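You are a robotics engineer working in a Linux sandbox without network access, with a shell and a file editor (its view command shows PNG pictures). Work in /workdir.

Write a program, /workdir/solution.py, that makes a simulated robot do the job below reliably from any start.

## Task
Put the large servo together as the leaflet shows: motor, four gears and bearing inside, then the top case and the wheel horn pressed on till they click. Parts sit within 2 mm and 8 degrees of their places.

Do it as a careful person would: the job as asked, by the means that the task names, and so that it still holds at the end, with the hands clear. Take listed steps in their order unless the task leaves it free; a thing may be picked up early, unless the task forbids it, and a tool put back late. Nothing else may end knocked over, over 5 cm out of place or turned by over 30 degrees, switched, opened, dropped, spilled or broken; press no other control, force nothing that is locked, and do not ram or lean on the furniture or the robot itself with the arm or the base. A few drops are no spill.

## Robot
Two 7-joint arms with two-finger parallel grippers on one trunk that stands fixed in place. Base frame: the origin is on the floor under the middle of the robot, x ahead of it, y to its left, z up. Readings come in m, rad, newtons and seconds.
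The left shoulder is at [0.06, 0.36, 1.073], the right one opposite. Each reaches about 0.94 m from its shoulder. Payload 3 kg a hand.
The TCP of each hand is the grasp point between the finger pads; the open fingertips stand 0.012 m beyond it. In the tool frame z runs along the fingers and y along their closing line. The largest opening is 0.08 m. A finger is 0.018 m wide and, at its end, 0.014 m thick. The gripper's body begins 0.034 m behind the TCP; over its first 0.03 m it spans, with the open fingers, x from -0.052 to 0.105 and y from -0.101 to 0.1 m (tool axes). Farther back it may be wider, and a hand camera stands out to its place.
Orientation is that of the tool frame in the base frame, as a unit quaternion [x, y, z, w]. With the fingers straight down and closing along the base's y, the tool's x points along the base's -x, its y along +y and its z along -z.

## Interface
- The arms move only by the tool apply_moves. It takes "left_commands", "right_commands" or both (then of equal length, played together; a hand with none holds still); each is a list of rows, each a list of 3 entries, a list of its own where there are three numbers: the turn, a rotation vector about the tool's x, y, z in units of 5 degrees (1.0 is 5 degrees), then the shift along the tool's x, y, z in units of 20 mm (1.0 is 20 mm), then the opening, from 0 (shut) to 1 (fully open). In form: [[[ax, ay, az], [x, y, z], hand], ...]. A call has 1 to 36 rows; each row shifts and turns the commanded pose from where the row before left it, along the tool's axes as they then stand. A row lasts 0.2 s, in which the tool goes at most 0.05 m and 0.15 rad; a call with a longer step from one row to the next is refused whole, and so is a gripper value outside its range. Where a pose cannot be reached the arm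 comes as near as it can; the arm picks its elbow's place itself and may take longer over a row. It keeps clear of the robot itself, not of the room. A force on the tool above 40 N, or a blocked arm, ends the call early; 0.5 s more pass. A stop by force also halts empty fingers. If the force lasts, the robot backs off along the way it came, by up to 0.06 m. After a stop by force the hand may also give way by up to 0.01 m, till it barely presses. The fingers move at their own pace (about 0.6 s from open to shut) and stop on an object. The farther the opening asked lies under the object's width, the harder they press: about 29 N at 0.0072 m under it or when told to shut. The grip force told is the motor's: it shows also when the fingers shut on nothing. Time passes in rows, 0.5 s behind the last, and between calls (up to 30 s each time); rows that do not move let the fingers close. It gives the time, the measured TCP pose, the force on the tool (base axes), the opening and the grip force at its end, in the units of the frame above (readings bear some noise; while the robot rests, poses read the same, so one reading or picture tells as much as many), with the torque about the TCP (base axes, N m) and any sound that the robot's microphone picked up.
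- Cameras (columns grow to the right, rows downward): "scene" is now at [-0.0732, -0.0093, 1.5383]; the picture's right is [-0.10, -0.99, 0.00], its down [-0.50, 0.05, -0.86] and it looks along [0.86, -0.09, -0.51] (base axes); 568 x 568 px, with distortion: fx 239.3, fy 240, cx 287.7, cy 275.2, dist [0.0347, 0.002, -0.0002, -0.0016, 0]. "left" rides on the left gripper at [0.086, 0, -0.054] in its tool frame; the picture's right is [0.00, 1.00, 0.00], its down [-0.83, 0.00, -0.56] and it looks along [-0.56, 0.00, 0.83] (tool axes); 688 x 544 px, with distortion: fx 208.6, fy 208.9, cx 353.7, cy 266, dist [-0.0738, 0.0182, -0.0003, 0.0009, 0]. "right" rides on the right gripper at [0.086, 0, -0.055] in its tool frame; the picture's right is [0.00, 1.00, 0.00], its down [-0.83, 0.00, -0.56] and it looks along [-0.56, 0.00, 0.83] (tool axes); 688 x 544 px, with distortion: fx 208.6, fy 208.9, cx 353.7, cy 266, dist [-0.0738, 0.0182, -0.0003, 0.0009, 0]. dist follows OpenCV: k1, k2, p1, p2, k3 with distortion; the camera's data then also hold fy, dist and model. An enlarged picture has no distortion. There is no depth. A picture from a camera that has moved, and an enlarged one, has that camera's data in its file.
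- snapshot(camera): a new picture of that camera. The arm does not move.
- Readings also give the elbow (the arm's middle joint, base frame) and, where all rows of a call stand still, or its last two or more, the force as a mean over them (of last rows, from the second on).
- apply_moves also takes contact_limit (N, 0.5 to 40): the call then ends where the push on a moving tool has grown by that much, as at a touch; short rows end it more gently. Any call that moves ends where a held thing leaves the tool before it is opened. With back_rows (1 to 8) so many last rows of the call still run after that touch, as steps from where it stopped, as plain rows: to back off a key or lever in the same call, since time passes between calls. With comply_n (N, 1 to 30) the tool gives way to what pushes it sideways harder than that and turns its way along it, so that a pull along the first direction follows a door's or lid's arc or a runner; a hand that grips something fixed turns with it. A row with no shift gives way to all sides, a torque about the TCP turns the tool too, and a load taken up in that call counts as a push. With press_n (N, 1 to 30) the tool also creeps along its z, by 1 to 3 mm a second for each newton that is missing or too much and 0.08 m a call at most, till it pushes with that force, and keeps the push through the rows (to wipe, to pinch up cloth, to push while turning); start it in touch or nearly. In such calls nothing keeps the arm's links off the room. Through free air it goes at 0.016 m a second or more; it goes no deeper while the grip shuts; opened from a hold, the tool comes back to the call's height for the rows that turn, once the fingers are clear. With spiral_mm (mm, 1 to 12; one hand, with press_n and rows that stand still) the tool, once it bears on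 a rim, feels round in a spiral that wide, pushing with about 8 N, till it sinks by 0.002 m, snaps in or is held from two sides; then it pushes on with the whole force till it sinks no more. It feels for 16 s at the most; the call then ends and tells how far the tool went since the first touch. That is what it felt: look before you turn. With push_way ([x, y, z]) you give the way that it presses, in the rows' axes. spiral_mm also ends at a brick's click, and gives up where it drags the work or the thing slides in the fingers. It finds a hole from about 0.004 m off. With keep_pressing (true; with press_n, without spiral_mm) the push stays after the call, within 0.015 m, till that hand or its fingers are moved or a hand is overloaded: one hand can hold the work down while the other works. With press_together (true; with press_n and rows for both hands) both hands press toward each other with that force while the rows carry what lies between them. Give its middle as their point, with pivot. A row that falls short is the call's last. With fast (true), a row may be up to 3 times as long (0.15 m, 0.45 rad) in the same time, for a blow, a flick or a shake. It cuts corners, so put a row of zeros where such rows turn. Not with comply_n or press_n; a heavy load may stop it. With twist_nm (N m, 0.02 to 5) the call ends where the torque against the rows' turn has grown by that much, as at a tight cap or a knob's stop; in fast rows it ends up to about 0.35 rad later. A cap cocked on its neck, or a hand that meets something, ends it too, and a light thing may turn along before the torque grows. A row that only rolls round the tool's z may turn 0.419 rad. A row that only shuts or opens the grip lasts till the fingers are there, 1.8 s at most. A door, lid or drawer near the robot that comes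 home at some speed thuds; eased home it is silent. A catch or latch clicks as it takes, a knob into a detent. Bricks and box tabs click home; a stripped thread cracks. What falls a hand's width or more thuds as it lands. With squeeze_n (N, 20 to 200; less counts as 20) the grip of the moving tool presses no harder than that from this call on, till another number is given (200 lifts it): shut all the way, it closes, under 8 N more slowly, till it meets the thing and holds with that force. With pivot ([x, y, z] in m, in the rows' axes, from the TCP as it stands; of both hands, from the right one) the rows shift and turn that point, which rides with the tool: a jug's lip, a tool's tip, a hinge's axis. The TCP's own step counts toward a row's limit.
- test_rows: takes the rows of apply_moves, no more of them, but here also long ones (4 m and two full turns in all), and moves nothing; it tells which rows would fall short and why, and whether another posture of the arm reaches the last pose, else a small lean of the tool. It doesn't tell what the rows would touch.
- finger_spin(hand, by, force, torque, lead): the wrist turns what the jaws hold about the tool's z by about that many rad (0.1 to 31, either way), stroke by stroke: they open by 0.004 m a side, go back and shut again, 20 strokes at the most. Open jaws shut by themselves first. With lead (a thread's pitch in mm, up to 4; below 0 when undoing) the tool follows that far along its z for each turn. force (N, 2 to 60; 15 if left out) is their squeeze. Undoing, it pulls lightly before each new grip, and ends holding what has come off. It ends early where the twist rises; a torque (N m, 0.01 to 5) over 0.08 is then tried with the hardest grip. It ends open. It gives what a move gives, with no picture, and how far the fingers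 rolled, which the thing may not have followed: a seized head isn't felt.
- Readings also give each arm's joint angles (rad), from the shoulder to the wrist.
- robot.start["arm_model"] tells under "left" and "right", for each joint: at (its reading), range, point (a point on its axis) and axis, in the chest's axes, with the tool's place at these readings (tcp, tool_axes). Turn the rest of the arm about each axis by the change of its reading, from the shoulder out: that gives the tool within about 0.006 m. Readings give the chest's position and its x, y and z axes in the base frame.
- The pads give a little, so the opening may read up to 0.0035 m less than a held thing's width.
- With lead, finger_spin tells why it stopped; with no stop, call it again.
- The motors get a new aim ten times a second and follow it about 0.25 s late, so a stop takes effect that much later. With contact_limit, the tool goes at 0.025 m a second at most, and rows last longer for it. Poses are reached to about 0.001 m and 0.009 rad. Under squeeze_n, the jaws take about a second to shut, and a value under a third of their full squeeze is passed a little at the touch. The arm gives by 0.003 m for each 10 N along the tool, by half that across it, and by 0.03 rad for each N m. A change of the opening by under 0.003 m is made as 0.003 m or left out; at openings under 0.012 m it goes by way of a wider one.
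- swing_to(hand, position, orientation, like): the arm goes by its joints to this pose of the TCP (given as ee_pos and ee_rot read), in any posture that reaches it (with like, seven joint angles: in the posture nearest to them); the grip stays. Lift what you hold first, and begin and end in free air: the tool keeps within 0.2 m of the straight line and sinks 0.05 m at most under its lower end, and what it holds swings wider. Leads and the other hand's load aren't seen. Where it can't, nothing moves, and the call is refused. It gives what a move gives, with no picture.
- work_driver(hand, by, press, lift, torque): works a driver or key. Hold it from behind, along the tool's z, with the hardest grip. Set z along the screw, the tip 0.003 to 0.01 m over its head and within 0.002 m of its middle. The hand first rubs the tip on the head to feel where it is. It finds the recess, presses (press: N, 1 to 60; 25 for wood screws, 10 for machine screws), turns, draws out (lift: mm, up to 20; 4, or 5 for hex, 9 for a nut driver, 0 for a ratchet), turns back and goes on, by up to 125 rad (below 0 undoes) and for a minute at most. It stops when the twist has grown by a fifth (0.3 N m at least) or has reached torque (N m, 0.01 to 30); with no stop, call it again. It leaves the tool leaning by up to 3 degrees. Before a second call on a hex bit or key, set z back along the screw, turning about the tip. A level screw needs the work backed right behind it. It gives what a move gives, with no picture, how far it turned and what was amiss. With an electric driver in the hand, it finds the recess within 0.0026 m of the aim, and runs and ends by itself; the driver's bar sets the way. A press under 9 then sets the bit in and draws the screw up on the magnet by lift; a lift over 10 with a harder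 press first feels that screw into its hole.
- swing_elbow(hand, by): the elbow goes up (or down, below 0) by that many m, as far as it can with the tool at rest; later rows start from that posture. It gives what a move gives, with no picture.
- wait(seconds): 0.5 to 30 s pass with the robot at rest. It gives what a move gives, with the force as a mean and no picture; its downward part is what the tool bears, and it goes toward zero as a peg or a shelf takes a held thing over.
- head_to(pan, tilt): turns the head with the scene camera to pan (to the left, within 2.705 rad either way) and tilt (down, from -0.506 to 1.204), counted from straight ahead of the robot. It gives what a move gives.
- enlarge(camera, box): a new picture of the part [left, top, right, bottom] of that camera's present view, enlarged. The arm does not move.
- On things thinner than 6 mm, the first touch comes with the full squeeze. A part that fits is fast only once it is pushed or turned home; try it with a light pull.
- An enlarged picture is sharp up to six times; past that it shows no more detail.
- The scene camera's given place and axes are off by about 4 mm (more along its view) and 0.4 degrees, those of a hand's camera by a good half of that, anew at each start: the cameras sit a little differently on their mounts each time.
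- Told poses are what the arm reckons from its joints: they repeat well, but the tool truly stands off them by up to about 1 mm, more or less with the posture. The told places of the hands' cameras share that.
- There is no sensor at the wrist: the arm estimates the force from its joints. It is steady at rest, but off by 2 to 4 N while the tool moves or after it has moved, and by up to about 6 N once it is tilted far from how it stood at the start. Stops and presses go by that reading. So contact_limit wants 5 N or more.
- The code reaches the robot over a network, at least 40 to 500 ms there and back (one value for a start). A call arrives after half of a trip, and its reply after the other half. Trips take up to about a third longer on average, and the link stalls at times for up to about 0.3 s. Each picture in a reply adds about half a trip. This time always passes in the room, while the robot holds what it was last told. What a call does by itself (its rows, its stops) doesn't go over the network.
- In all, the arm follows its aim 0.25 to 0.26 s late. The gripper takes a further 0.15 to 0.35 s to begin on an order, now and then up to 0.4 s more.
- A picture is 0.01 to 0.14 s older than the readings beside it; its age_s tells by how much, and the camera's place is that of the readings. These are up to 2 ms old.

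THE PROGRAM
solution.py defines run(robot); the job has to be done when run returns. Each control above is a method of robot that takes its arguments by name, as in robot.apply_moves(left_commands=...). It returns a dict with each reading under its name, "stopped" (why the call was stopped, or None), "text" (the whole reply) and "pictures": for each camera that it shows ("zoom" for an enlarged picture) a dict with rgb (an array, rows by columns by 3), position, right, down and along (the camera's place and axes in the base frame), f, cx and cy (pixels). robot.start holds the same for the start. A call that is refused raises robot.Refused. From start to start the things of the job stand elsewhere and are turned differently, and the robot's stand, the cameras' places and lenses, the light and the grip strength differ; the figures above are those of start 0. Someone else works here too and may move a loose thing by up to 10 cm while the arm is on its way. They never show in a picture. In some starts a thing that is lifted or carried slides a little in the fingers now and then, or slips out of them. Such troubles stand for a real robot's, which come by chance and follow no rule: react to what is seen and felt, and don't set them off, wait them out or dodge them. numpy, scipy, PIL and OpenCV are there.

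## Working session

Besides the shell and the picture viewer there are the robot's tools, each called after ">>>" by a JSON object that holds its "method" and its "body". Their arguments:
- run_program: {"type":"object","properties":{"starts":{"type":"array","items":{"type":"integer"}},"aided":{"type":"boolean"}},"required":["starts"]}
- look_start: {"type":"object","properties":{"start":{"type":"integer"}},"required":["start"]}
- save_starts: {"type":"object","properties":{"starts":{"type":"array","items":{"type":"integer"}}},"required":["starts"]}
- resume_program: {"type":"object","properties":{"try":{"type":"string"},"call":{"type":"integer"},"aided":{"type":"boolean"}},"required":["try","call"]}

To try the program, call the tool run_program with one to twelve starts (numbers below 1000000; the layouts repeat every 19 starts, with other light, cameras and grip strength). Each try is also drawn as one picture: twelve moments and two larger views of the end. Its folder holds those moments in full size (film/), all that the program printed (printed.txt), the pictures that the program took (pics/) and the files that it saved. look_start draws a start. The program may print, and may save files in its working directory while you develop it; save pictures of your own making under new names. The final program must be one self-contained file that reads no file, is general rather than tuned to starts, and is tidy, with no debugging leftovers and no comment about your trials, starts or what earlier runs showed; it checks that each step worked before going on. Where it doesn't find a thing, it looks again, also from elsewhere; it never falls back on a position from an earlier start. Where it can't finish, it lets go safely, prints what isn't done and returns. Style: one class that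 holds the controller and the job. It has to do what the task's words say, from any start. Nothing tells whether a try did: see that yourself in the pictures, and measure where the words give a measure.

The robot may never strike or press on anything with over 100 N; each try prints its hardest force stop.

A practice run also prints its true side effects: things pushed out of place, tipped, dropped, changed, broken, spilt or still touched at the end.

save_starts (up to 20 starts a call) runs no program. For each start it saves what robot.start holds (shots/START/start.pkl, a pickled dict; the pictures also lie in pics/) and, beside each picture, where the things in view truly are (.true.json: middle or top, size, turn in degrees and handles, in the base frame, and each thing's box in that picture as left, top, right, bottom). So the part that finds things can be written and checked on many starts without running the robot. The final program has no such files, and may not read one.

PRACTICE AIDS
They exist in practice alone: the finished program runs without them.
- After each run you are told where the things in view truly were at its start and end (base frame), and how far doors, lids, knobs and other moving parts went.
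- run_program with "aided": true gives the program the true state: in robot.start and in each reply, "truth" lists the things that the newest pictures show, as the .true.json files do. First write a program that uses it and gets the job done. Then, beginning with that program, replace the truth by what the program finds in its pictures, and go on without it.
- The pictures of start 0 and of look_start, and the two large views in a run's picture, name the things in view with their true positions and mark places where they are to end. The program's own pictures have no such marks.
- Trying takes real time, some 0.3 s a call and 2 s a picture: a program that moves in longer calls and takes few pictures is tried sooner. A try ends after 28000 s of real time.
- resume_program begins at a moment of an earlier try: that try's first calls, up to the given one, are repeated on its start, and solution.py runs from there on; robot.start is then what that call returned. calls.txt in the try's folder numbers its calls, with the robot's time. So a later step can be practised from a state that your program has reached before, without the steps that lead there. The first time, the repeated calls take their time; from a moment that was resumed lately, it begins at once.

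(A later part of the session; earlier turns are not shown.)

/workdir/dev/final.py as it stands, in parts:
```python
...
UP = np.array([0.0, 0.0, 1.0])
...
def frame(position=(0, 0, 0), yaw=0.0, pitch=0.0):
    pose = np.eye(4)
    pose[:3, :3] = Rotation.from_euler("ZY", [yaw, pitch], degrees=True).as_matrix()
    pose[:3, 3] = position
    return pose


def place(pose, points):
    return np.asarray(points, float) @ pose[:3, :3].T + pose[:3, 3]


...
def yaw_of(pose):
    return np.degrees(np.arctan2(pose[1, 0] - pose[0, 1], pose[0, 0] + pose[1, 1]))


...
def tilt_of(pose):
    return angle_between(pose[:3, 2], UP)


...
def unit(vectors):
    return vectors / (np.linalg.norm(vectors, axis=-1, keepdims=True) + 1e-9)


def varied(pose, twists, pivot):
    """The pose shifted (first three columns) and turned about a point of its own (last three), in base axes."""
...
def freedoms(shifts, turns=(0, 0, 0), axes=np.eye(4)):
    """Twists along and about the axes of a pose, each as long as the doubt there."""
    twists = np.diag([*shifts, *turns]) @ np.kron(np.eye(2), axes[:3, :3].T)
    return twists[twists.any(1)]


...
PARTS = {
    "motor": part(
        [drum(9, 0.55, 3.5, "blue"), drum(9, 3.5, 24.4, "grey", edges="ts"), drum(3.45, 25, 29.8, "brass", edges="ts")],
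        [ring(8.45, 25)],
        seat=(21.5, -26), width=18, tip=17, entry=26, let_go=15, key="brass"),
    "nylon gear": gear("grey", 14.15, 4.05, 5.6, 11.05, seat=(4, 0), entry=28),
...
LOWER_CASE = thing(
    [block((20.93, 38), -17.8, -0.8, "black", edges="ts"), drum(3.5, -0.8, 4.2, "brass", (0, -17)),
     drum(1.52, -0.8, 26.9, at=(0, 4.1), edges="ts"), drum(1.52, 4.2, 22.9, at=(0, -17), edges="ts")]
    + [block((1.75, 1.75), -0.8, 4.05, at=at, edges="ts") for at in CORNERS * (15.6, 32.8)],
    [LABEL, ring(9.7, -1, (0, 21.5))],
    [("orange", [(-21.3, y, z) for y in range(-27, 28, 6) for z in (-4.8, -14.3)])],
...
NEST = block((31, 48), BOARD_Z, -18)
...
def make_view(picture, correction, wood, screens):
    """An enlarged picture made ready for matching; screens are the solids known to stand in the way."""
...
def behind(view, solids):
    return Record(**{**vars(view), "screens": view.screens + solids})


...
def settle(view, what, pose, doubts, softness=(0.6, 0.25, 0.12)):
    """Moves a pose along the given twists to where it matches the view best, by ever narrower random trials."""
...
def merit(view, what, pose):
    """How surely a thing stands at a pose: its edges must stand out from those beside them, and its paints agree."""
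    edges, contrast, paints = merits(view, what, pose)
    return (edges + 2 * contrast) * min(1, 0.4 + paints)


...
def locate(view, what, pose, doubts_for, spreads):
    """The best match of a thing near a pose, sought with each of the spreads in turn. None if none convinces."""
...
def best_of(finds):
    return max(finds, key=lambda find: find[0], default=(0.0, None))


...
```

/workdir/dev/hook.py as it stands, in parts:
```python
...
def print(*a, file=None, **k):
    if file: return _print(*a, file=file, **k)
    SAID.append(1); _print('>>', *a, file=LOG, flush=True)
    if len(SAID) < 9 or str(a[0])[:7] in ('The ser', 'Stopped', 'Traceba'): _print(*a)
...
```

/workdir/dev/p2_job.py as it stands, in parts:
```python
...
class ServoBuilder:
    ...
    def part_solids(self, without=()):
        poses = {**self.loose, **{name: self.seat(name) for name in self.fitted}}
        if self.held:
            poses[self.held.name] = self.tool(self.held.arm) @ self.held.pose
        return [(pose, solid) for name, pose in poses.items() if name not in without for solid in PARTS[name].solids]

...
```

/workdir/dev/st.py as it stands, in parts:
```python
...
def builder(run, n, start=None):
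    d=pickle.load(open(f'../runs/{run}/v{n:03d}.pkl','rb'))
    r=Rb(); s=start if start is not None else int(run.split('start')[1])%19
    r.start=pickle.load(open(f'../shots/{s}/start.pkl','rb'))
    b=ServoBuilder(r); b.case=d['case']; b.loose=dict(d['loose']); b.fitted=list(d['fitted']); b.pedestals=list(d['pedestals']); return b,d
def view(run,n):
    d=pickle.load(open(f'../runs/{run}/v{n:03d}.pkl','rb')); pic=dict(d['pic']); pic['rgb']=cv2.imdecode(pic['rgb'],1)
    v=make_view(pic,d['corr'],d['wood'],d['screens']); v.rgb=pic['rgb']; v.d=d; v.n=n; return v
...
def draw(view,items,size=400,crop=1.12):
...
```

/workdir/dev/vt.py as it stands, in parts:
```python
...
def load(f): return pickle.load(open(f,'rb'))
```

>>> {"method": "run_program", "body": {"starts": [102,2,8], "aided": true}}

```text
start 102: the program ran to its end; ended at 624 s after 419 calls; force stops 0; side effects: none; picture: runs/031_start102/film.png
truly, at the start (base frame, m): servo motor middle [0.858, -0.159, 0.767], turned 132.0 degrees; nylon gear middle [0.815, 0.225, 0.766], turned -90.0 degrees; brass gear middle [0.705, 0.14, 0.766], turned -90.0 degrees; alloy gear middle [0.815, 0.135, 0.767], turned -90.0 degrees; output gear middle [0.705, 0.23, 0.774], turned -90.0 degrees; ball bearing middle [0.705, -0.105, 0.764], turned -90.0 degrees; servo top case middle [0.631, -0.214, 0.77], turned 160.0 degrees; wheel horn middle [0.762, -0.276, 0.759], turned -141.0 degrees; gear grease jar middle [0.64, 0.37, 0.769], turned -90.0 degrees; canopy polish bottle middle [0.715, 0.37, 0.789], turned -90.0 degrees; bearing oil bottle middle [0.79, 0.37, 0.78], turned -90.0 degrees; lower servo case middle [0.775, 0.01, 0.783], turned -90.0 degrees; servo building board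 middle [0.755, 0.01, 0.754], turned -90.0 degrees; folded teal t-shirt middle [0.688, -0.435, 0.771], turned -89.0 degrees; red towel middle [0.73, 0.537, 0.763], its own corners [[0.682, 0.52, 0.745], [0.672, 0.455, 0.746], [0.792, 0.552, 0.745], [0.777, 0.639, 0.752]], 21% lying open; folded teal t-shirt middle [0.697, -0.442, 0.75], turned -91.0 degrees
truly, at the end (base frame, m): servo motor middle [0.775, 0.03, 0.775], turned -158.0 degrees; nylon gear middle [0.776, 0.013, 0.791], turned -161.0 degrees; brass gear middle [0.776, -0.008, 0.797], turned -129.0 degrees; alloy gear middle [0.775, 0.013, 0.803], turned -149.0 degrees; output gear middle [0.776, -0.008, 0.817], turned -178.0 degrees; ball bearing middle [0.705, -0.105, 0.764], turned -90.0 degrees; servo top case middle [0.631, -0.214, 0.77], turned 160.0 degrees; wheel horn middle [0.762, -0.276, 0.759], turned -141.0 degrees; gear grease jar middle [0.64, 0.37, 0.769], turned -90.0 degrees; folded teal t-shirt middle [0.688, -0.435, 0.771], turned -89.0 degrees; canopy polish bottle middle [0.715, 0.37, 0.789], turned -90.0 degrees; folded teal t-shirt middle [0.697, -0.442, 0.75], turned -91.0 degrees; red towel middle [0.73, 0.537, 0.763], its own corners [[0.682, 0.52, 0.745], [0.672, 0.455, 0.746], [0.792, 0.552, 0.745], [0.777, 0.639, 0.752]], 21% lying open; bearing oil bottle middle [0.79, 0.37, 0.78], turned -90.0 degrees; caddy middle [0.745, 0.535, 0.756], turned -90.0 degrees
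505 spiral alloy gear
Stopped: test over. Not fitted: bearing, top case, horn.

start 2: the program ran to its end; ended at 709 s after 469 calls; force stops 0; side effects: none; picture: runs/031_start2/film.png
truly, at the start (base frame, m): servo motor middle [0.659, -0.153, 0.767], turned 147.0 degrees; nylon gear middle [0.815, 0.175, 0.766], turned -90.0 degrees; brass gear middle [0.705, 0.09, 0.766], turned -90.0 degrees; alloy gear middle [0.815, 0.085, 0.767], turned -90.0 degrees; output gear middle [0.705, 0.18, 0.774], turned -90.0 degrees; ball bearing middle [0.705, -0.155, 0.764], turned -90.0 degrees; servo top case middle [0.868, -0.248, 0.77], turned -123.0 degrees; wheel horn middle [0.673, -0.267, 0.759], turned -132.0 degrees; gear grease jar middle [0.64, 0.32, 0.769], turned -90.0 degrees; canopy polish bottle middle [0.715, 0.32, 0.789], turned -90.0 degrees; lower servo case middle [0.775, -0.04, 0.783], turned -90.0 degrees; servo building board middle [0.755, -0.04, 0.754], turned -90.0 degrees; folded teal t-shirt middle [0.688, -0.485, 0.771], turned -89.0 degrees
truly, at the end (base frame, m): servo motor middle [0.776, -0.019, 0.775], turned -153.0 degrees; nylon gear middle [0.776, -0.035, 0.791], turned 177.0 degrees; brass gear middle [0.776, -0.056, 0.797], turned -52.0 degrees; alloy gear middle [0.776, -0.035, 0.803], turned -93.0 degrees; output gear middle [0.776, -0.056, 0.817], turned -98.0 degrees; ball bearing middle [0.705, -0.155, 0.764], turned -90.0 degrees; servo top case middle [0.868, -0.248, 0.77], turned -123.0 degrees; wheel horn middle [0.673, -0.267, 0.759], turned -132.0 degrees; gear grease jar middle [0.64, 0.32, 0.769], turned -90.0 degrees; folded teal t-shirt middle [0.688, -0.485, 0.771], turned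 -89.0 degrees; canopy polish bottle middle [0.715, 0.32, 0.789], turned -90.0 degrees; folded teal t-shirt middle [0.697, -0.492, 0.75], turned -91.0 degrees; red towel middle [0.73, 0.487, 0.763], its own corners [[0.682, 0.47, 0.745], [0.672, 0.405, 0.746], [0.792, 0.502, 0.745], [0.777, 0.589, 0.752]], 21% lying open; caddy middle [0.745, 0.485, 0.756], turned -90.0 degrees; bearing oil bottle middle [0.79, 0.32, 0.78], turned -90.0 degrees
272 spiral nylon gear
306 LOST brass gear [738.  20. 811.] False
320 seek brass gear True [733.  31. 753.] tilt 0
487 LOST alloy gear [794.  21. 815.] False
496 seek alloy gear True [796.  37. 753.] tilt 0
591 spiral alloy gear
Stopped: test over. Not fitted: bearing, top case, horn.

start 8: the program ran to its end; ended at 573 s after 435 calls; force stops 0; side effects: none; picture: runs/031_start8/film.png
truly, at the start (base frame, m): servo motor middle [0.697, -0.015, 0.767], turned -57.0 degrees; nylon gear middle [0.815, 0.225, 0.766], turned -90.0 degrees; brass gear middle [0.705, 0.14, 0.766], turned -90.0 degrees; alloy gear middle [0.815, 0.135, 0.767], turned -90.0 degrees; output gear middle [0.705, 0.23, 0.774], turned -90.0 degrees; ball bearing middle [0.705, -0.105, 0.764], turned -90.0 degrees; servo top case middle [0.813, -0.249, 0.77], turned -25.0 degrees; wheel horn middle [0.614, -0.192, 0.759], turned -38.0 degrees; gear grease jar middle [0.64, 0.37, 0.769], turned -90.0 degrees; canopy polish bottle middle [0.715, 0.37, 0.789], turned -90.0 degrees; folded teal t-shirt middle [0.688, -0.435, 0.771], turned -89.0 degrees; bearing oil bottle middle [0.79, 0.37, 0.78], turned -90.0 degrees; folded teal t-shirt middle [0.697, -0.442, 0.75], turned -91.0 degrees
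truly, at the end (base frame, m): servo motor middle [0.776, 0.03, 0.775], turned -17.0 degrees; nylon gear middle [0.775, 0.013, 0.791], turned -159.0 degrees; brass gear middle [0.775, -0.008, 0.797], turned -130.0 degrees; alloy gear middle [0.775, 0.013, 0.803], turned -159.0 degrees; output gear middle [0.776, -0.008, 0.817], turned -177.0 degrees; ball bearing middle [0.705, -0.105, 0.764], turned -90.0 degrees; servo top case middle [0.813, -0.249, 0.77], turned -25.0 degrees; wheel horn middle [0.614, -0.192, 0.759], turned -38.0 degrees; gear grease jar middle [0.64, 0.37, 0.769], turned -90.0 degrees; folded teal t-shirt middle [0.688, -0.435, 0.771], turned -89.0 degrees; canopy polish bottle middle [0.715, 0.37, 0.789], turned -90.0 degrees; folded teal t-shirt middle [0.697, -0.442, 0.75], turned -91.0 degrees; red towel middle [0.73, 0.537, 0.763], its own corners [[0.682, 0.52, 0.745], [0.672, 0.455, 0.746], [0.792, 0.552, 0.745], [0.777, 0.639, 0.752]], 21% lying open; bearing oil bottle middle [0.79, 0.37, 0.78], turned -90.0 degrees; caddy middle [0.745, 0.535, 0.756], turned -90.0 degrees
369 spiral brass gear
Stopped: test over. Not fitted: bearing, top case, horn.
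```

```bash
cd /workdir/dev; cat > t42.py <<'EOF'
import pickle, glob, sys, numpy as np
from final import *
np.set_printoptions(precision=2, suppress=True, linewidth=200, sign=' ', floatmode='fixed')
for f in sorted(glob.glob(f'/workdir/runs/{sys.argv[1]}_*/pecks.pkl')):
    P = pickle.load(open(f, 'rb'))
    for n in ['nylon gear', 'brass gear', 'alloy gear', 'output gear']:
        Q = [p for p in P if p['name'] == n]
        if not Q: continue
        print(f.split('/')[-2], n, Q[0]['arm'], Q[0]['goal'][3:].round())
        for p in Q:
            R = frame(yaw=p['goal'][3] + 180)[:2, :2]
            s = f"  off {np.array(p['off'], float)} end {p['end'][:2]} tool {p['end'][:2] @ R} z {p['end'][2] - p['top']:5.1f}"
            if p.get('on') is not None:
                seat = place(p['case2'], (0, *PARTS[n].seat)); b = (p['tool'] @ p['hold2'])[:3, 3] - seat
                s += f" | bias {b[:2]} tool {b[:2] @ R} dcase {(p['case2'] - p['case'])[:3, 3]} dhold {(p['hold2'] - p['hold'])[:3, 3]} tilt {tilt_of(p['tool'] @ p['hold2']):.1f}"
            print(s)
EOF
python t42.py 031
```

```text
031_start102 nylon gear left [-70.00  -7.00]
  off [ 0.00  0.00] end [-0.01  0.13] tool [ 0.13 -0.03] z  -5.4 | bias [-0.25  0.38] tool [ 0.44  0.10] dcase [-0.05 -0.07  0.28] dhold [ 0.29 -0.16 -0.68] tilt 0.4
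  off [-0.80  0.00] end [-0.64  0.10] tool [ 0.31  0.57] z  -4.5 | bias [-0.49  0.57] tool [ 0.70  0.26] dcase [-0.28 -0.25  0.22] dhold [ 0.17 -0.13 -0.39] tilt 0.3
  off [ 0.00  0.80] end [-0.31  0.47] tool [ 0.55  0.13] z  -3.9 | bias [-0.39  0.76] tool [ 0.85  0.11] dcase [-0.29 -0.11  0.01] dhold [ 0.23 -0.27 -0.03] tilt 0.4
  off [ 0.80  0.00] end [ 0.81 -0.07] tool [-0.34 -0.73] z  -4.4 | bias [-0.02  0.49] tool [ 0.47 -0.15] dcase [ 0.60 -0.25  0.07] dhold [ 0.37 -0.10  0.07] tilt 0.4
  off [ 0.00 -0.80] end [ 0.51 -0.05] tool [-0.22 -0.46] z  -0.4
  off [ 0.00  0.00] end [ 0.11  0.15] tool [ 0.10 -0.16] z  -4.6 | bias [-0.23  0.44] tool [ 0.49  0.07] dcase [ 0.08 -0.16  0.04] dhold [ 0.26 -0.16 -0.09] tilt 0.4
031_start102 brass gear left [-60.00 -16.00]
  off [ 0.00  0.00] end [-0.42  0.11] tool [ 0.30  0.31] z  -4.2 | bias [-0.38  0.58] tool [ 0.69  0.04] dcase [-0.17  0.13  0.22] dhold [ 0.60  0.12 -0.18] tilt 0.8
  off [-0.80  0.00] end [-0.23  0.49] tool [ 0.55 -0.05] z  -0.4
  off [ 0.00  0.80] end [-0.33  0.48] tool [ 0.59  0.05] z  -0.2
  off [ 0.80  0.00] end [ 0.44 -0.04] tool [-0.25 -0.36] z   0.7
  off [ 0.00 -0.80] end [ 0.30 -1.56] tool [-1.50  0.52] z   1.0
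  off [ 0.00  0.00] end [-0.58  0.53] tool [ 0.75  0.24] z  -4.6 | bias [-0.47  0.60] tool [ 0.76  0.11] dcase [-0.24 -0.21  0.33] dhold [-0.25 -0.16 -0.08] tilt 0.2
031_start102 alloy gear left [-80.00 -16.00]
  off [ 0.00  0.00] end [-0.27  0.46] tool [ 0.50  0.19] z  -4.1 | bias [-0.18  0.64] tool [ 0.66  0.06] dcase [-0.13  0.10  0.04] dhold [ 0.15 -0.04 -0.06] tilt 0.6
  off [-0.80  0.00] end [-0.16 -0.21] tool [-0.18  0.20] z  -4.1 | bias [ 0.04  0.34] tool [ 0.33 -0.10] dcase [ 0.04 -0.07  0.06] dhold [ 0.16  0.13  0.20] tilt 0.3
  off [ 0.00  0.80] end [ 0.13  1.15] tool [ 1.11 -0.33] z  -4.6 | bias [ 0.13  0.97] tool [ 0.93 -0.30] dcase [-0.17 -0.01 -0.18] dhold [-0.24 -0.16  0.02] tilt 0.7
  off [ 0.80  0.00] end [ 1.04  0.28] tool [ 0.09 -1.07] z   0.6
  off [ 0.00 -0.80] end [ 0.40 -1.76] tool [-1.81 -0.09] z   1.2
  off [ 0.00  0.00] end [-0.38  0.60] tool [ 0.65  0.27] z  -4.4 | bias [ 0.02  0.63] tool [ 0.62 -0.13] dcase [-0.02 -0.18  0.28] dhold [-0.24  0.19 -0.17] tilt 0.1
031_start102 output gear left [-50.00 -14.00]
  off [ 0.00  0.00] end [-0.14  0.01] tool [ 0.10  0.10] z  -4.8 | bias [-0.51  0.15] tool [ 0.44  0.30] dcase [ 0.43 -0.35 -0.04] dhold [-0.01 -0.14  0.26] tilt 0.6
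  off [-0.80  0.00] end [-0.78 -0.04] tool [ 0.47  0.62] z  -4.4 | bias [-0.66  0.22] tool [ 0.59  0.36] dcase [-0.06 -0.26  0.35] dhold [-0.18  0.11 -0.43] tilt 0.3
  off [ 0.00  0.80] end [ 0.09  0.54] tool [ 0.35 -0.41] z  -0.9
  off [ 0.80  0.00] end [ 0.53 -0.11] tool [-0.43 -0.34] z  -0.0
  off [ 0.00 -0.80] end [ 0.67 -0.03] tool [-0.45 -0.49] z   0.2
  off [ 0.00  0.00] end [-0.21  0.24] tool [ 0.32  0.00] z  -4.2 | bias [ 0.72 -1.36] tool [-1.51  0.33] dcase [-0.11  0.12 -0.17] dhold [-1.56 -0.52  1.00] tilt 1.5
031_start2 nylon gear left [-70.00 -22.00]
  off [ 0.00  0.00] end [ 0.42 -0.07] tool [-0.21 -0.37] z  -4.6 | bias [-0.24  0.54] tool [ 0.59  0.04] dcase [ 0.46 -0.56  0.13] dhold [-0.06 -0.33  0.00] tilt 0.9
  off [-0.80  0.00] end [-0.89  0.00] tool [ 0.31  0.84] z  -4.7 | bias [-0.45  0.67] tool [ 0.78  0.19] dcase [ 0.08 -0.64  0.27] dhold [-0.16  0.31 -0.05] tilt 1.8
  off [ 0.00  0.80] end [-0.02  1.42] tool [ 1.34 -0.47] z  -5.1 | bias [-0.06  1.19] tool [ 1.14 -0.35] dcase [ 0.20  0.26  0.11] dhold [-0.08  0.07 -0.13] tilt 1.7
  off [ 0.80  0.00] end [ 0.53  0.73] tool [ 0.50 -0.75] z  -0.6
  off [ 0.00 -0.80] end [ 0.65 -1.71] tool [-1.83 -0.02] z   1.3
  off [ 0.00  0.00] end [-0.13  0.77] tool [ 0.77 -0.14] z   0.1
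031_start2 brass gear right [ 80.00 -11.00]
  off [ 0.00  0.00] end [ 0.28 -0.32] tool [ 0.27  0.33] z  -4.0 | bias [ 0.13 -0.52] tool [ 0.49  0.22] dcase [ 0.27  0.11  0.04] dhold [ 0.04 -0.20  0.05] tilt 0.4
  off [-0.80  0.00] end [-1.28 -0.39] tool [ 0.61 -1.20] z  -4.6 | bias [-0.30 -0.40] tool [ 0.44 -0.23] dcase [-0.67  0.35 -0.09] dhold [-0.29 -0.20  0.10] tilt 1.3
  off [ 0.00  0.80] end [ 0.13  0.82] tool [-0.83 -0.01] z  -4.2 | bias [ 0.04 -0.27] tool [ 0.26  0.09] dcase [ 0.15  1.04  0.76] dhold [-0.13 -0.08  0.05] tilt 1.0
  off [ 0.80  0.00] end [ 0.68 -0.06] tool [-0.06  0.68] z  -4.9 | bias [ 0.10 -0.34] tool [ 0.31  0.16] dcase [ 0.53  0.75  1.04] dhold [-0.38  0.13 -0.01] tilt 1.5
  off [ 0.00 -0.80] end [-0.58 -1.24] tool [ 1.32 -0.35] z  -4.3 | bias [-0.18 -0.92] tool [ 0.94 -0.02] dcase [-0.01 -0.18  0.15] dhold [-0.23 -0.32  0.01] tilt 0.5
  off [ 0.00  0.00] end [-0.21  0.04] tool [-0.00 -0.22] z  -5.0 | bias [ 0.04 -0.01] tool [ 0.00  0.04] dcase [ 0.37  0.30 -0.04] dhold [-0.56 -0.46  0.21] tilt 0.4
031_start2 alloy gear left [-70.00 -21.00]
  off [ 0.00  0.00] end [ 0.02  0.18] tool [ 0.17 -0.08] z  -5.5 | bias [-0.13  0.56] tool [ 0.57 -0.07] dcase [ 0.01 -0.28  0.03] dhold [ 0.05 -0.01 -0.25] tilt 0.3
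  off [-0.80  0.00] end [-0.84  0.06] tool [ 0.34  0.77] z  -4.7 | bias [-0.27  0.74] tool [ 0.79  0.00] dcase [-0.59 -0.40  0.41] dhold [ 0.02  0.16 -0.54] tilt 0.3
  off [ 0.00  0.80] end [-0.07  0.89] tool [ 0.86 -0.24] z  -4.1 | bias [-0.13  0.78] tool [ 0.78 -0.14] dcase [ 0.27  0.07  0.12] dhold [-0.06  0.19 -0.01] tilt 0.0
  off [ 0.80  0.00] end [ 0.15  0.25] tool [ 0.18 -0.23] z  -0.4
  off [ 0.00 -0.80] end [ 0.68  0.04] tool [-0.20 -0.65] z   0.1
  off [ 0.00  0.00] end [-0.12  0.22] tool [ 0.25  0.04] z  -0.1
031_start2 output gear right [ 30.00 -28.00]
  off [ 0.00  0.00] end [-0.23  0.20] tool [ 0.10 -0.29] z  -5.1 | bias [-0.48 -0.45] tool [ 0.64  0.15] dcase [ 0.17  0.27  0.19] dhold [ 0.19 -0.17 -0.23] tilt 0.3
  off [-0.80  0.00] end [-1.07 -0.48] tool [ 1.17 -0.12] z  -4.8 | bias [-1.12 -0.21] tool [ 1.07 -0.38] dcase [ 0.15 -0.13 -0.08] dhold [-0.22 -0.00 -0.12] tilt 0.2
  off [ 0.00  0.80] end [ 0.13 -0.30] tool [ 0.04  0.32] z  -1.1
  off [ 0.80  0.00] end [-0.06  0.56] tool [-0.23 -0.52] z  -0.1
  off [ 0.00 -0.80] end [-0.25 -0.63] tool [ 0.53  0.42] z  -4.3 | bias [-0.28 -0.47] tool [ 0.48  0.27] dcase [ 0.27 -0.25  0.11] dhold [-0.40 -0.12 -0.06] tilt 0.4
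  off [ 0.00  0.00] end [-0.53  0.05] tool [ 0.44 -0.31] z  -4.5 | bias [-0.41 -0.37] tool [ 0.54  0.11] dcase [-0.10 -0.20  0.25] dhold [ 0.17 -0.29 -0.23] tilt 0.1
031_start8 nylon gear left [-70.00  -8.00]
  off [ 0.00  0.00] end [-0.75  0.04] tool [ 0.30  0.69] z  -4.9 | bias [-0.31  0.34] tool [ 0.42  0.17] dcase [-0.11 -0.16  0.21] dhold [-0.02  0.23 -0.28] tilt 0.6
  off [-0.80  0.00] end [-0.56  0.31] tool [ 0.48  0.42] z  -4.4 | bias [-0.46  0.82] tool [ 0.93  0.15] dcase [-0.58 -0.34 -0.09] dhold [ 0.28 -0.66  0.30] tilt 0.6
  off [ 0.00  0.80] end [ 0.08  0.62] tool [ 0.56 -0.29] z  -4.2 | bias [ 0.00  0.84] tool [ 0.79 -0.29] dcase [-0.08  0.04 -0.01] dhold [ 0.24 -0.10 -0.01] tilt 0.6
  off [ 0.80  0.00] end [ 0.75  0.62] tool [ 0.33 -0.92] z  -4.0 | bias [-0.21  0.71] tool [ 0.74 -0.05] dcase [ 0.71  0.03  0.01] dhold [ 0.21 -0.11 -0.03] tilt 0.6
  off [ 0.00 -0.80] end [ 0.04 -0.29] tool [-0.29  0.06] z  -4.5 | bias [-0.22  0.46] tool [ 0.50  0.05] dcase [ 0.15 -0.27  0.19] dhold [ 0.38 -0.09  0.03] tilt 0.7
  off [ 0.00  0.00] end [-0.11  0.48] tool [ 0.49 -0.06] z  -4.3 | bias [-0.23  0.60] tool [ 0.64  0.01] dcase [-0.13  0.05 -0.18] dhold [ 0.17 -0.17  0.00] tilt 0.6
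031_start8 brass gear left [-60.00 -17.00]
  off [ 0.00  0.00] end [-0.02  0.85] tool [ 0.75 -0.40] z  -1.0
  off [-0.80  0.00] end [-0.57 -0.43] tool [-0.09  0.71] z  -4.4 | bias [-0.42  0.43] tool [ 0.59  0.15] dcase [-0.16 -0.67  0.69] dhold [ 0.34  0.05  0.29] tilt 0.6
  off [ 0.00  0.80] end [-0.33  1.11] tool [ 1.13 -0.27] z  -3.9 | bias [-0.33  1.07] tool [ 1.09 -0.25] dcase [ 0.27  0.17  0.11] dhold [-0.09  0.36 -0.22] tilt 0.6
  off [ 0.80  0.00] end [ 0.76  0.26] tool [-0.16 -0.78] z  -0.4
  off [ 0.00 -0.80] end [ 0.33 -1.84] tool [-1.76  0.63] z   1.2
  off [ 0.00  0.00] end [-0.12  0.46] tool [ 0.46 -0.13] z  -4.2 | bias [-0.31  0.53] tool [ 0.61 -0.00] dcase [ 0.12 -0.13  0.04] dhold [-0.02 -0.03 -0.06] tilt 1.9
031_start8 alloy gear left [-90.00 -15.00]
  off [ 0.00  0.00] end [-0.16  0.47] tool [ 0.47  0.16] z  -5.0 | bias [-0.02  0.23] tool [ 0.23  0.02] dcase [-0.38 -0.41  0.69] dhold [-0.54 -0.26 -0.02] tilt 0.4
  off [-0.80  0.00] end [-0.77  0.20] tool [ 0.20  0.77] z  -4.0 | bias [-0.35  0.52] tool [ 0.52  0.35] dcase [-0.10 -0.08  0.79] dhold [ 0.22  0.48 -0.03] tilt 1.8
  off [ 0.00  0.80] end [ 0.53  0.81] tool [ 0.81 -0.53] z  -4.5 | bias [ 0.33  0.83] tool [ 0.83 -0.33] dcase [-0.01  0.03  0.44] dhold [-0.11 -0.12 -0.33] tilt 0.4
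  off [ 0.80  0.00] end [ 0.28  0.36] tool [ 0.36 -0.28] z  -4.2 | bias [ 0.30  0.62] tool [ 0.62 -0.30] dcase [ 0.22 -0.56  0.20] dhold [-0.31  0.22 -0.01] tilt 1.7
  off [ 0.00 -0.80] end [ 0.32 -0.29] tool [-0.29 -0.32] z  -1.2
  off [ 0.00  0.00] end [ 0.08 -0.63] tool [-0.63 -0.08] z  -4.8 | bias [-0.06  0.27] tool [ 0.27  0.06] dcase [-0.08 -0.67  0.80] dhold [ 0.09 -0.09  0.02] tilt 1.3
031_start8 output gear left [-50.00 -14.00]
  off [ 0.00  0.00] end [-0.04  0.17] tool [ 0.16 -0.08] z  -4.9 | bias [-0.19  0.02] tool [ 0.14  0.13] dcase [-0.23 -0.02  0.18] dhold [ 0.11 -0.37 -0.36] tilt 0.8
  off [-0.80  0.00] end [-0.52 -0.10] tool [ 0.25  0.46] z  -4.3 | bias [-0.42 -0.00] tool [ 0.26  0.32] dcase [-0.25 -0.24  0.22] dhold [-0.17 -0.30  0.06] tilt 0.4
  off [ 0.00  0.80] end [ 0.26  1.25] tool [ 0.79 -1.01] z  -4.2 | bias [-0.17  0.77] tool [ 0.70 -0.37] dcase [ 0.22  0.46 -0.09] dhold [ 0.09 -0.11  0.00] tilt 0.6
  off [ 0.80  0.00] end [ 0.56  0.09] tool [-0.29 -0.48] z  -0.9
  off [ 0.00 -0.80] end [ 0.41 -0.23] tool [-0.44 -0.17] z  -0.5
  off [ 0.00  0.00] end [-0.36  0.14] tool [ 0.34  0.18] z  -4.2 | bias [-0.54  0.34] tool [ 0.61  0.19] dcase [ 0.29 -0.05  0.38] dhold [-0.05 -0.01 -0.10] tilt 0.6
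```

```bash
cd /workdir/dev; cat > t43.py <<'EOF'
import pickle, glob, sys, numpy as np, re
from final import *
import final, __main__
np.set_printoptions(precision=2, suppress=True, linewidth=200, sign=' ', floatmode='fixed')
def fits(d):
    f = open(d + '/fits.pkl', 'rb'); out = []
    while True:
        try: out.append(pickle.load(f))
        except EOFError: return out
acc = {}
PEG = {'nylon gear': (40, 215), 'brass gear': (-70, 130), 'alloy gear': (40, 125), 'output gear': (-70, 220), 'bearing': (-70, -115)}
for d in sorted(glob.glob('/workdir/runs/02[0-8]_*') + glob.glob('/workdir/runs/031*')):
    try: F = fits(d)
    except FileNotFoundError: continue
    best = {}
    for r in F:
        if r['who'] in ('sight_case', 'sight_loose') and r['merit'] > best.get((r['n'], r['name']), {'merit': 0.8})['merit']: best[r['n'], r['name']] = r
    firsts = set()
    for (n, name), r in best.items():
        v = pickle.load(open(f'{d}/v{n:03d}.pkl', 'rb'))
        if v['case'] is None: continue
        Y = min((-40, 10, 60), key=lambda y: abs(y - v['case'][1, 3]))
        if name == 'case':
            if v['fitted']: continue
            true = np.array([775, Y, 786.])
            key = 'case far' if not v['loose'] else 'case near'
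        elif name in PEG:
            true = np.array([775 + PEG[name][0], Y + PEG[name][1], 760.]); key = name + (' low' if v['tool'][2, 3] < 800 else ' high')
        else: continue
        e = r['pose'][:3, 3] - true
        if np.linalg.norm(e) > 4: continue
        x = unit(v['tool'][:3, 0] * [1, 1, 0]); y = np.cross(x, UP)
        eye = 1000 * np.array(v['pic']['position']); sight = unit(true - eye)
        acc.setdefault(key, []).append([e @ x, e @ y, e[2], e @ sight, np.linalg.norm(true - eye)])
for k, a in sorted(acc.items()): print(f'{k:18s}', len(a), 'toward camera, side, up, along sight, dist', np.mean(a, 0), np.std(a, 0)[:4])
EOF
python t43.py
```

```text
alloy gear high    21 toward camera, side, up, along sight, dist [ -0.16   0.02  -0.04   0.14 134.06] [ 0.45  0.46  0.51  0.24]
alloy gear low     21 toward camera, side, up, along sight, dist [ -0.15   0.03   0.03   0.11 113.77] [ 0.37  0.39  0.53  0.24]
bearing high       14 toward camera, side, up, along sight, dist [ -0.12  -0.18  -0.09   0.14 137.49] [ 0.56  0.34  0.61  0.67]
bearing low        14 toward camera, side, up, along sight, dist [  0.27  -0.12   0.08  -0.27 114.26] [ 0.32  0.40  0.40  0.28]
brass gear high    21 toward camera, side, up, along sight, dist [ -0.07   0.11   0.21  -0.11 136.88] [ 0.49  0.39  0.69  0.44]
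brass gear low     21 toward camera, side, up, along sight, dist [ -0.15   0.08   0.12   0.04 114.89] [ 0.45  0.37  0.74  0.37]
case far           25 toward camera, side, up, along sight, dist [ -0.93  -0.35  -0.44   0.92 211.17] [ 0.40  0.37  0.59  0.41]
case near          73 toward camera, side, up, along sight, dist [ -0.39   0.01   0.11   0.19 119.85] [ 0.56  0.53  0.60  0.57]
nylon gear high    23 toward camera, side, up, along sight, dist [  0.37   0.22   0.47  -0.61 137.74] [ 0.47  0.55  0.57  0.36]
nylon gear low     23 toward camera, side, up, along sight, dist [  0.46   0.29   0.17  -0.48 116.06] [ 0.37  0.54  0.57  0.31]
output gear high   20 toward camera, side, up, along sight, dist [  0.07  -0.07   0.24  -0.22 139.09] [ 0.67  0.73  0.74  0.63]
output gear low    21 toward camera, side, up, along sight, dist [  0.11  -0.16   0.11  -0.14 117.59] [ 0.66  0.74  0.63  0.56]
```

```bash
cd /workdir/dev; cat sf.py; cat st.py | head -50; grep -n "sight_held output" ../runs/031_start102/log.txt | cut -c1-170 | tail -24
```

```text
# show fits: sf.py run n[:name] ...
from st import *
ims=[]
W={**PARTS,'case':LOWER_CASE,'tip':SHAFT_TIP}
for a in sys.argv[1:]:
    if 'start' in a: run=a; Fs=fits(run); continue
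    n,_,nm=a.partition(':'); n=int(n); v=view(run,n); fs=[f for f in Fs if f['n']==n and (not nm or f['name'].startswith(nm))]
    if nm=='raw': fs=[]
    crop=float(__import__('os').environ.get('CROP',1.25))
    fs=[max((f for f in fs if f['name']==k),key=lambda f:f['merit']) for k in dict.fromkeys(f['name'] for f in fs)]
    if fs: v.screens=fs[-1]['screens']
    im=draw(v,[(W[f['name']],f['pose']) for f in fs[-3:]],400,crop if fs else 0)
    cv2.putText(im,f"{n} "+' '.join(f"{f['name'][:6]} {f['merit']:.2f}" for f in fs[-3:]),(4,14),0,.45,(0,255,255),1); ims.append(im)
c=min(3,len(ims)); ims+=[np.zeros_like(ims[0])]*(-len(ims)%c)
cv2.imwrite('/tmp/a.png',np.vstack([np.hstack(ims[i:i+c]) for i in range(0,len(ims),c)]))
# rebuild a builder state offline from a run's view pickle
import pickle, sys, numpy as np, cv2
import final as F
from final import *
np.set_printoptions(precision=2, suppress=True, linewidth=200)
class Rb: pass
def builder(run, n, start=None):
    d=pickle.load(open(f'../runs/{run}/v{n:03d}.pkl','rb'))
    r=Rb(); s=start if start is not None else int(run.split('start')[1])%19
    r.start=pickle.load(open(f'../shots/{s}/start.pkl','rb'))
    b=ServoBuilder(r); b.case=d['case']; b.loose=dict(d['loose']); b.fitted=list(d['fitted']); b.pedestals=list(d['pedestals']); return b,d
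def view(run,n):
    d=pickle.load(open(f'../runs/{run}/v{n:03d}.pkl','rb')); pic=dict(d['pic']); pic['rgb']=cv2.imdecode(pic['rgb'],1)
    v=make_view(pic,d['corr'],d['wood'],d['screens']); v.rgb=pic['rgb']; v.d=d; v.n=n; return v
def fits(run):
    L=[]; f=open(f'../runs/{run}/fits.pkl','rb')
    while True:
        try: L.append(pickle.load(f))
        except EOFError: return L
def draw(view,items,size=400,crop=1.12):
    im=view.rgb[...,::-1].astype(float); im=(255*(im/np.percentile(im,99.5)).clip(0,1)**0.8).astype(np.uint8)
    L=[project(view,place(pose,seen_of(view,th,pose).lines)) for th,pose in items]
    U=np.vstack(L).reshape(-1,2) if crop and L else np.zeros((0,2))
    if len(U)==0: U=np.array([[0,0],im.shape[1::-1]]); crop=1
    m=(U.min(0)+U.max(0))/2; s=size/((U.max(0)-U.min(0)).max()*crop+6)
    M=np.array([[-s,0,size/2+s*m[0]],[0,-s,size/2+s*m[1]]]); big=cv2.warpAffine(im,M,(size,size),flags=cv2.INTER_CUBIC)
    for k,l in enumerate(L):
        for a,b in l@M[:,:2].T+M[:,2]:
            a,b=a+.25*(b-a),b-.25*(b-a)
            cv2.line(big,tuple(int(x*16) for x in a),tuple(int(x*16) for x in b),[(0,255,0),(255,255,0),(255,0,255)][k%3],1,cv2.LINE_AA,4)
    return big
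538: 565.8     119 sight_held output gear 1.17 [0.54 0.31 0.94] [777.74  -7.3  819.42] yaw -89.8 tilt 0.3
539: 565.8     119 sight_held output gear 1.17 [0.55 0.31 0.94] [777.72  -7.28 819.41] yaw -89.8 tilt 0.3
540: 565.8     119 sight_held output gear 1.17 [0.55 0.31 0.94] [777.72  -7.29 819.4 ] yaw -89.8 tilt 0.3
541: 565.8     119 sight_held output gear 0.97 [0.47 0.25 0.84] [776.23  -5.41 820.92] yaw -89.7 tilt 39.6
547: 574.4     121 sight_held output gear 1.18 [0.54 0.32 0.92] [777.3   -7.3  819.16] yaw -89.9 tilt 0.4
548: 574.4     121 sight_held output gear 1.18 [0.54 0.32 0.92] [777.31  -7.31 819.15] yaw -89.9 tilt 0.4
549: 574.4     121 sight_held output gear 1.18 [0.54 0.32 0.92] [777.3   -7.3  819.15] yaw -89.9 tilt 0.4
550: 574.4     121 sight_held output gear 0.98 [0.47 0.25 0.92] [776.55  -6.33 822.54] yaw -89.8 tilt 14.2
556: 583.3     123 sight_held output gear 1.15 [0.54 0.3  0.95] [777.26  -7.58 818.59] yaw -89.9 tilt 0.2
557: 583.3     123 sight_held output gear 1.15 [0.55 0.3  0.95] [777.28  -7.61 818.58] yaw -89.9 tilt 0.3
558: 583.3     123 sight_held output gear 1.16 [0.55 0.3  0.95] [777.27  -7.6  818.56] yaw -89.9 tilt 0.2
559: 583.3     123 sight_held output gear 1.16 [0.55 0.3  0.95] [777.26  -7.61 818.56] yaw -89.9 tilt 0.2
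565: 591.9     125 sight_held output gear 1.18 [0.54 0.32 0.89] [776.97  -8.37 818.71] yaw -89.4 tilt 0.6
566: 591.9     125 sight_held output gear 1.18 [0.54 0.32 0.89] [776.97  -8.38 818.71] yaw -89.4 tilt 0.6
567: 591.9     125 sight_held output gear 1.18 [0.54 0.32 0.89] [776.97  -8.37 818.71] yaw -89.4 tilt 0.6
568: 591.9     125 sight_held output gear 1.18 [0.54 0.32 0.89] [776.96  -8.36 818.7 ] yaw -89.4 tilt 0.6
574: 599.3     127 sight_held output gear 1.16 [0.58 0.29 0.71] [777.43  -7.15 805.28] yaw -89.4 tilt 0.8
575: 599.3     127 sight_held output gear 1.23 [0.6  0.31 0.69] [778.11  -8.84 804.83] yaw -89.7 tilt 1.5
576: 599.3     127 sight_held output gear 1.16 [0.58 0.29 0.7 ] [777.36  -7.14 805.29] yaw -89.5 tilt 0.7
577: 599.3     127 sight_held output gear 0.95 [0.45 0.25 0.79] [776.63  -6.37 808.76] yaw -89.2 tilt 29.1
582: 604.9     129 sight_held output gear 1.15 [0.54 0.31 0.89] [777.83  -8.1  818.38] yaw -89.5 tilt 0.6
583: 604.9     129 sight_held output gear 1.15 [0.54 0.31 0.89] [777.77  -8.02 818.42] yaw -89.5 tilt 0.6
584: 604.9     129 sight_held output gear 1.15 [0.54 0.31 0.89] [777.77  -8.03 818.44] yaw -89.5 tilt 0.5
585: 604.9     129 sight_held output gear 1.15 [0.54 0.31 0.89] [777.75  -7.99 818.42] yaw -89.4 tilt 0.6
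```

```bash
cd /workdir/dev; cat > t44.py <<'EOF'
from st import *
run='031_start102'; Fs=fits(run); ims=[]
for n,idx in ((127,0),(127,1),(125,0)):
    v=view(run,n); f=[f for f in Fs if f['n']==n and f['name']=='output gear'][idx]; v.screens=f['screens']
    ims.append(draw(v,[(PARTS['output gear'],f['pose'])],460,1.2))
cv2.imwrite('/tmp/a.png',np.hstack(ims))
EOF
python t44.py
```

```text
(no output)
```

View /tmp/a.png

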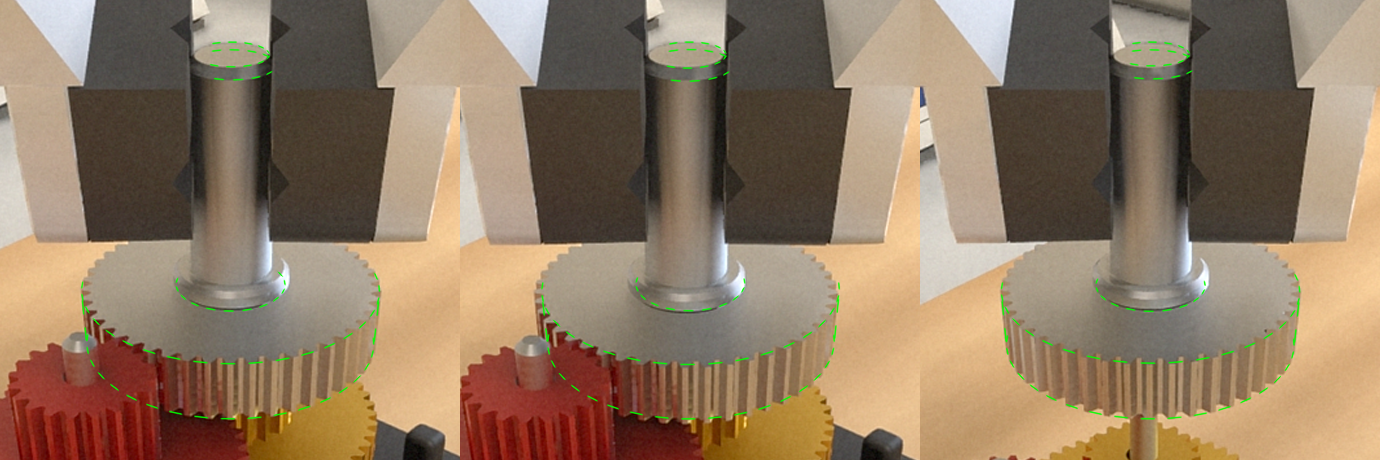

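```bash
cd /workdir/dev; cat > t45.py <<'EOF'
from st import *
import json
b, d = builder('031_start102', 125, start=102 % 19)
name = 'output gear'; what = PARTS[name]
def cview(run, n, like):
    j = json.load(open(f'../runs/{run}/pics/{n:03d}_zoom.json')); j['rgb'] = cv2.imread(f'../runs/{run}/pics/{n:03d}_zoom.png')[..., ::-1]
    v = make_view(j, np.zeros(3), like['wood'], []); v.rgb = j['rgb']; return v
ims = []
for n in (242, 245, 249, 252):
    v = cview('027_start102', n, d)
    case = locate(behind(v, b.part_solids() + [(b.seat(name), s) for s in what.solids] + [(b.case, NEST)]), LOWER_CASE, b.case, lambda s: freedoms((s, s, 2), (0, 0, 1)), (2, 4))
    if case is None: case = b.case
    seat = case @ frame((0, *what.seat))
    fs = [settle(v, what, seat @ frame((0, 0, z)), freedoms((1, 1, 2), (2, 2, 0))) for z in (0, 3, 6)]
    q, p = best_of([(merit(v, what, p), p) for p in fs])
    print(n, case[:3, 3], f'{q:.2f}', (p - seat)[:3, 3], tilt_of(p))
    ims.append(draw(v, [(what, p), (LOWER_CASE, case)], 350, 1.0))
cv2.imwrite('/tmp/a.png', np.hstack(ims))
EOF
python t45.py
```

```text
242 [781.42  18.66 784.3 ] 0.75 [ 1.22 -5.84 -5.02] 1.4865642745582135
245 [776.6    4.51 788.65] 1.29 [-1.92 -3.07 -0.94] 6.060826227968794
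249 [780.03  14.19 787.72] 1.15 [-0.95 -7.64 -1.24] 6.756572207111706
252 [781.84  14.68 786.25] 0.52 [ 0.17  1.22 -3.3 ] 2.1412064136914424
```

View /tmp/a.png

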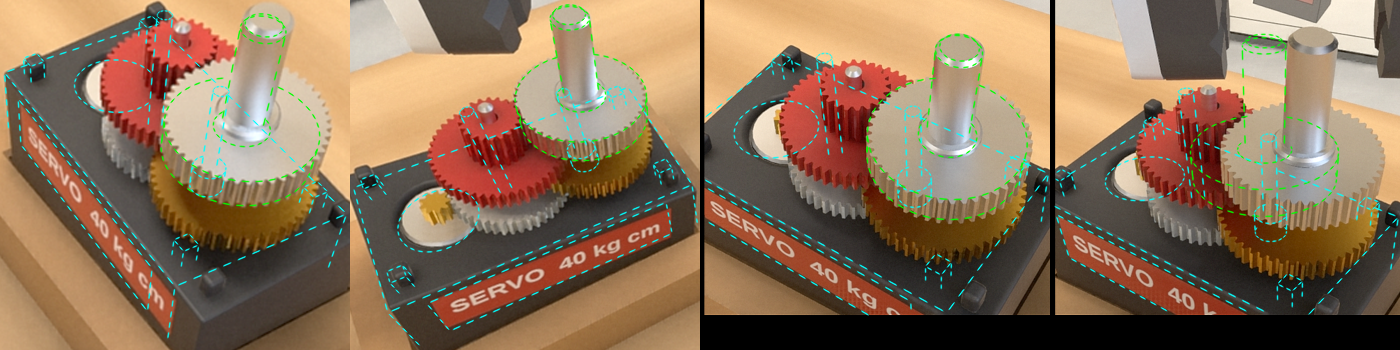

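```bash
cd /workdir/dev; cat > t46.py <<'EOF'
from st import *
import json
b, d = builder('031_start102', 125, start=102 % 19)
name = 'output gear'; what = PARTS[name]
def cview(run, n, like):
    j = json.load(open(f'../runs/{run}/pics/{n:03d}_zoom.json')); j['rgb'] = cv2.imread(f'../runs/{run}/pics/{n:03d}_zoom.png')[..., ::-1]
    v = make_view(j, np.zeros(3), like['wood'], []); v.rgb = j['rgb']; return v
ims = []
for n in (231, 242, 245, 259, 274, 294, 314, 322, 396, 401, 410, 417):
    v = cview('027_start102', n, d); vv = behind(v, b.part_solids() + [(b.seat(name), s) for s in what.solids] + [(b.case, NEST)])
    fs = [settle(vv, LOWER_CASE, varied(b.case, np.array([[0, 0, z, rx, 0, 0]]), (0, 0, -30))[0], freedoms((s, s, 2), (3, 3, 1)), (1.2, .6, .25, .12)) for s in (1, 3) for rx, z in ((0, 0), (6, 3), (-6, 3))]
    q, case = best_of([(merit(vv, LOWER_CASE, p), p) for p in fs])
    print(n, f'{q:.2f}', case[:3, 3], 'up axis', np.degrees(case[:2, 2]), 'yaw', round(yaw_of(case), 1))
    if n in (231, 242, 245, 259, 274, 314, 322, 410): ims.append(draw(vv, [(LOWER_CASE, case)], 350, 1.15))
cv2.imwrite('/tmp/a.png', np.vstack([np.hstack(ims[:4]), np.hstack(ims[4:])]))
EOF
python t46.py
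```

```text
231 1.30 [776.92   7.58 786.48] up axis [-0.27  0.06] yaw -0.1
242 1.25 [777.88   8.72 790.5 ] up axis [-3.61 -6.21] yaw -0.2
245 1.04 [775.28   3.63 790.14] up axis [-3.34 -6.55] yaw 0.1
259 1.20 [777.79   8.46 790.47] up axis [-3.4  -5.68] yaw -0.3
274 1.22 [780.07  11.85 785.85] up axis [ 0.13 -0.02] yaw -0.1
294 1.07 [779.89  11.51 785.21] up axis [0.06 0.14] yaw -0.2
314 1.00 [779.93  11.86 785.35] up axis [-0.05  0.21] yaw -0.1
322 1.27 [780.07  12.06 785.63] up axis [0.06 0.05] yaw -0.2
396 1.20 [780.16  11.64 786.13] up axis [-0.3   0.12] yaw -0.3
401 1.19 [780.22  11.73 785.96] up axis [ 0.43 -0.01] yaw -0.2
410 1.25 [780.23  11.38 785.43] up axis [0.03 0.05] yaw -0.1
417 1.00 [780.27   8.32 785.37] up axis [-0.08  0.11] yaw -0.0
```

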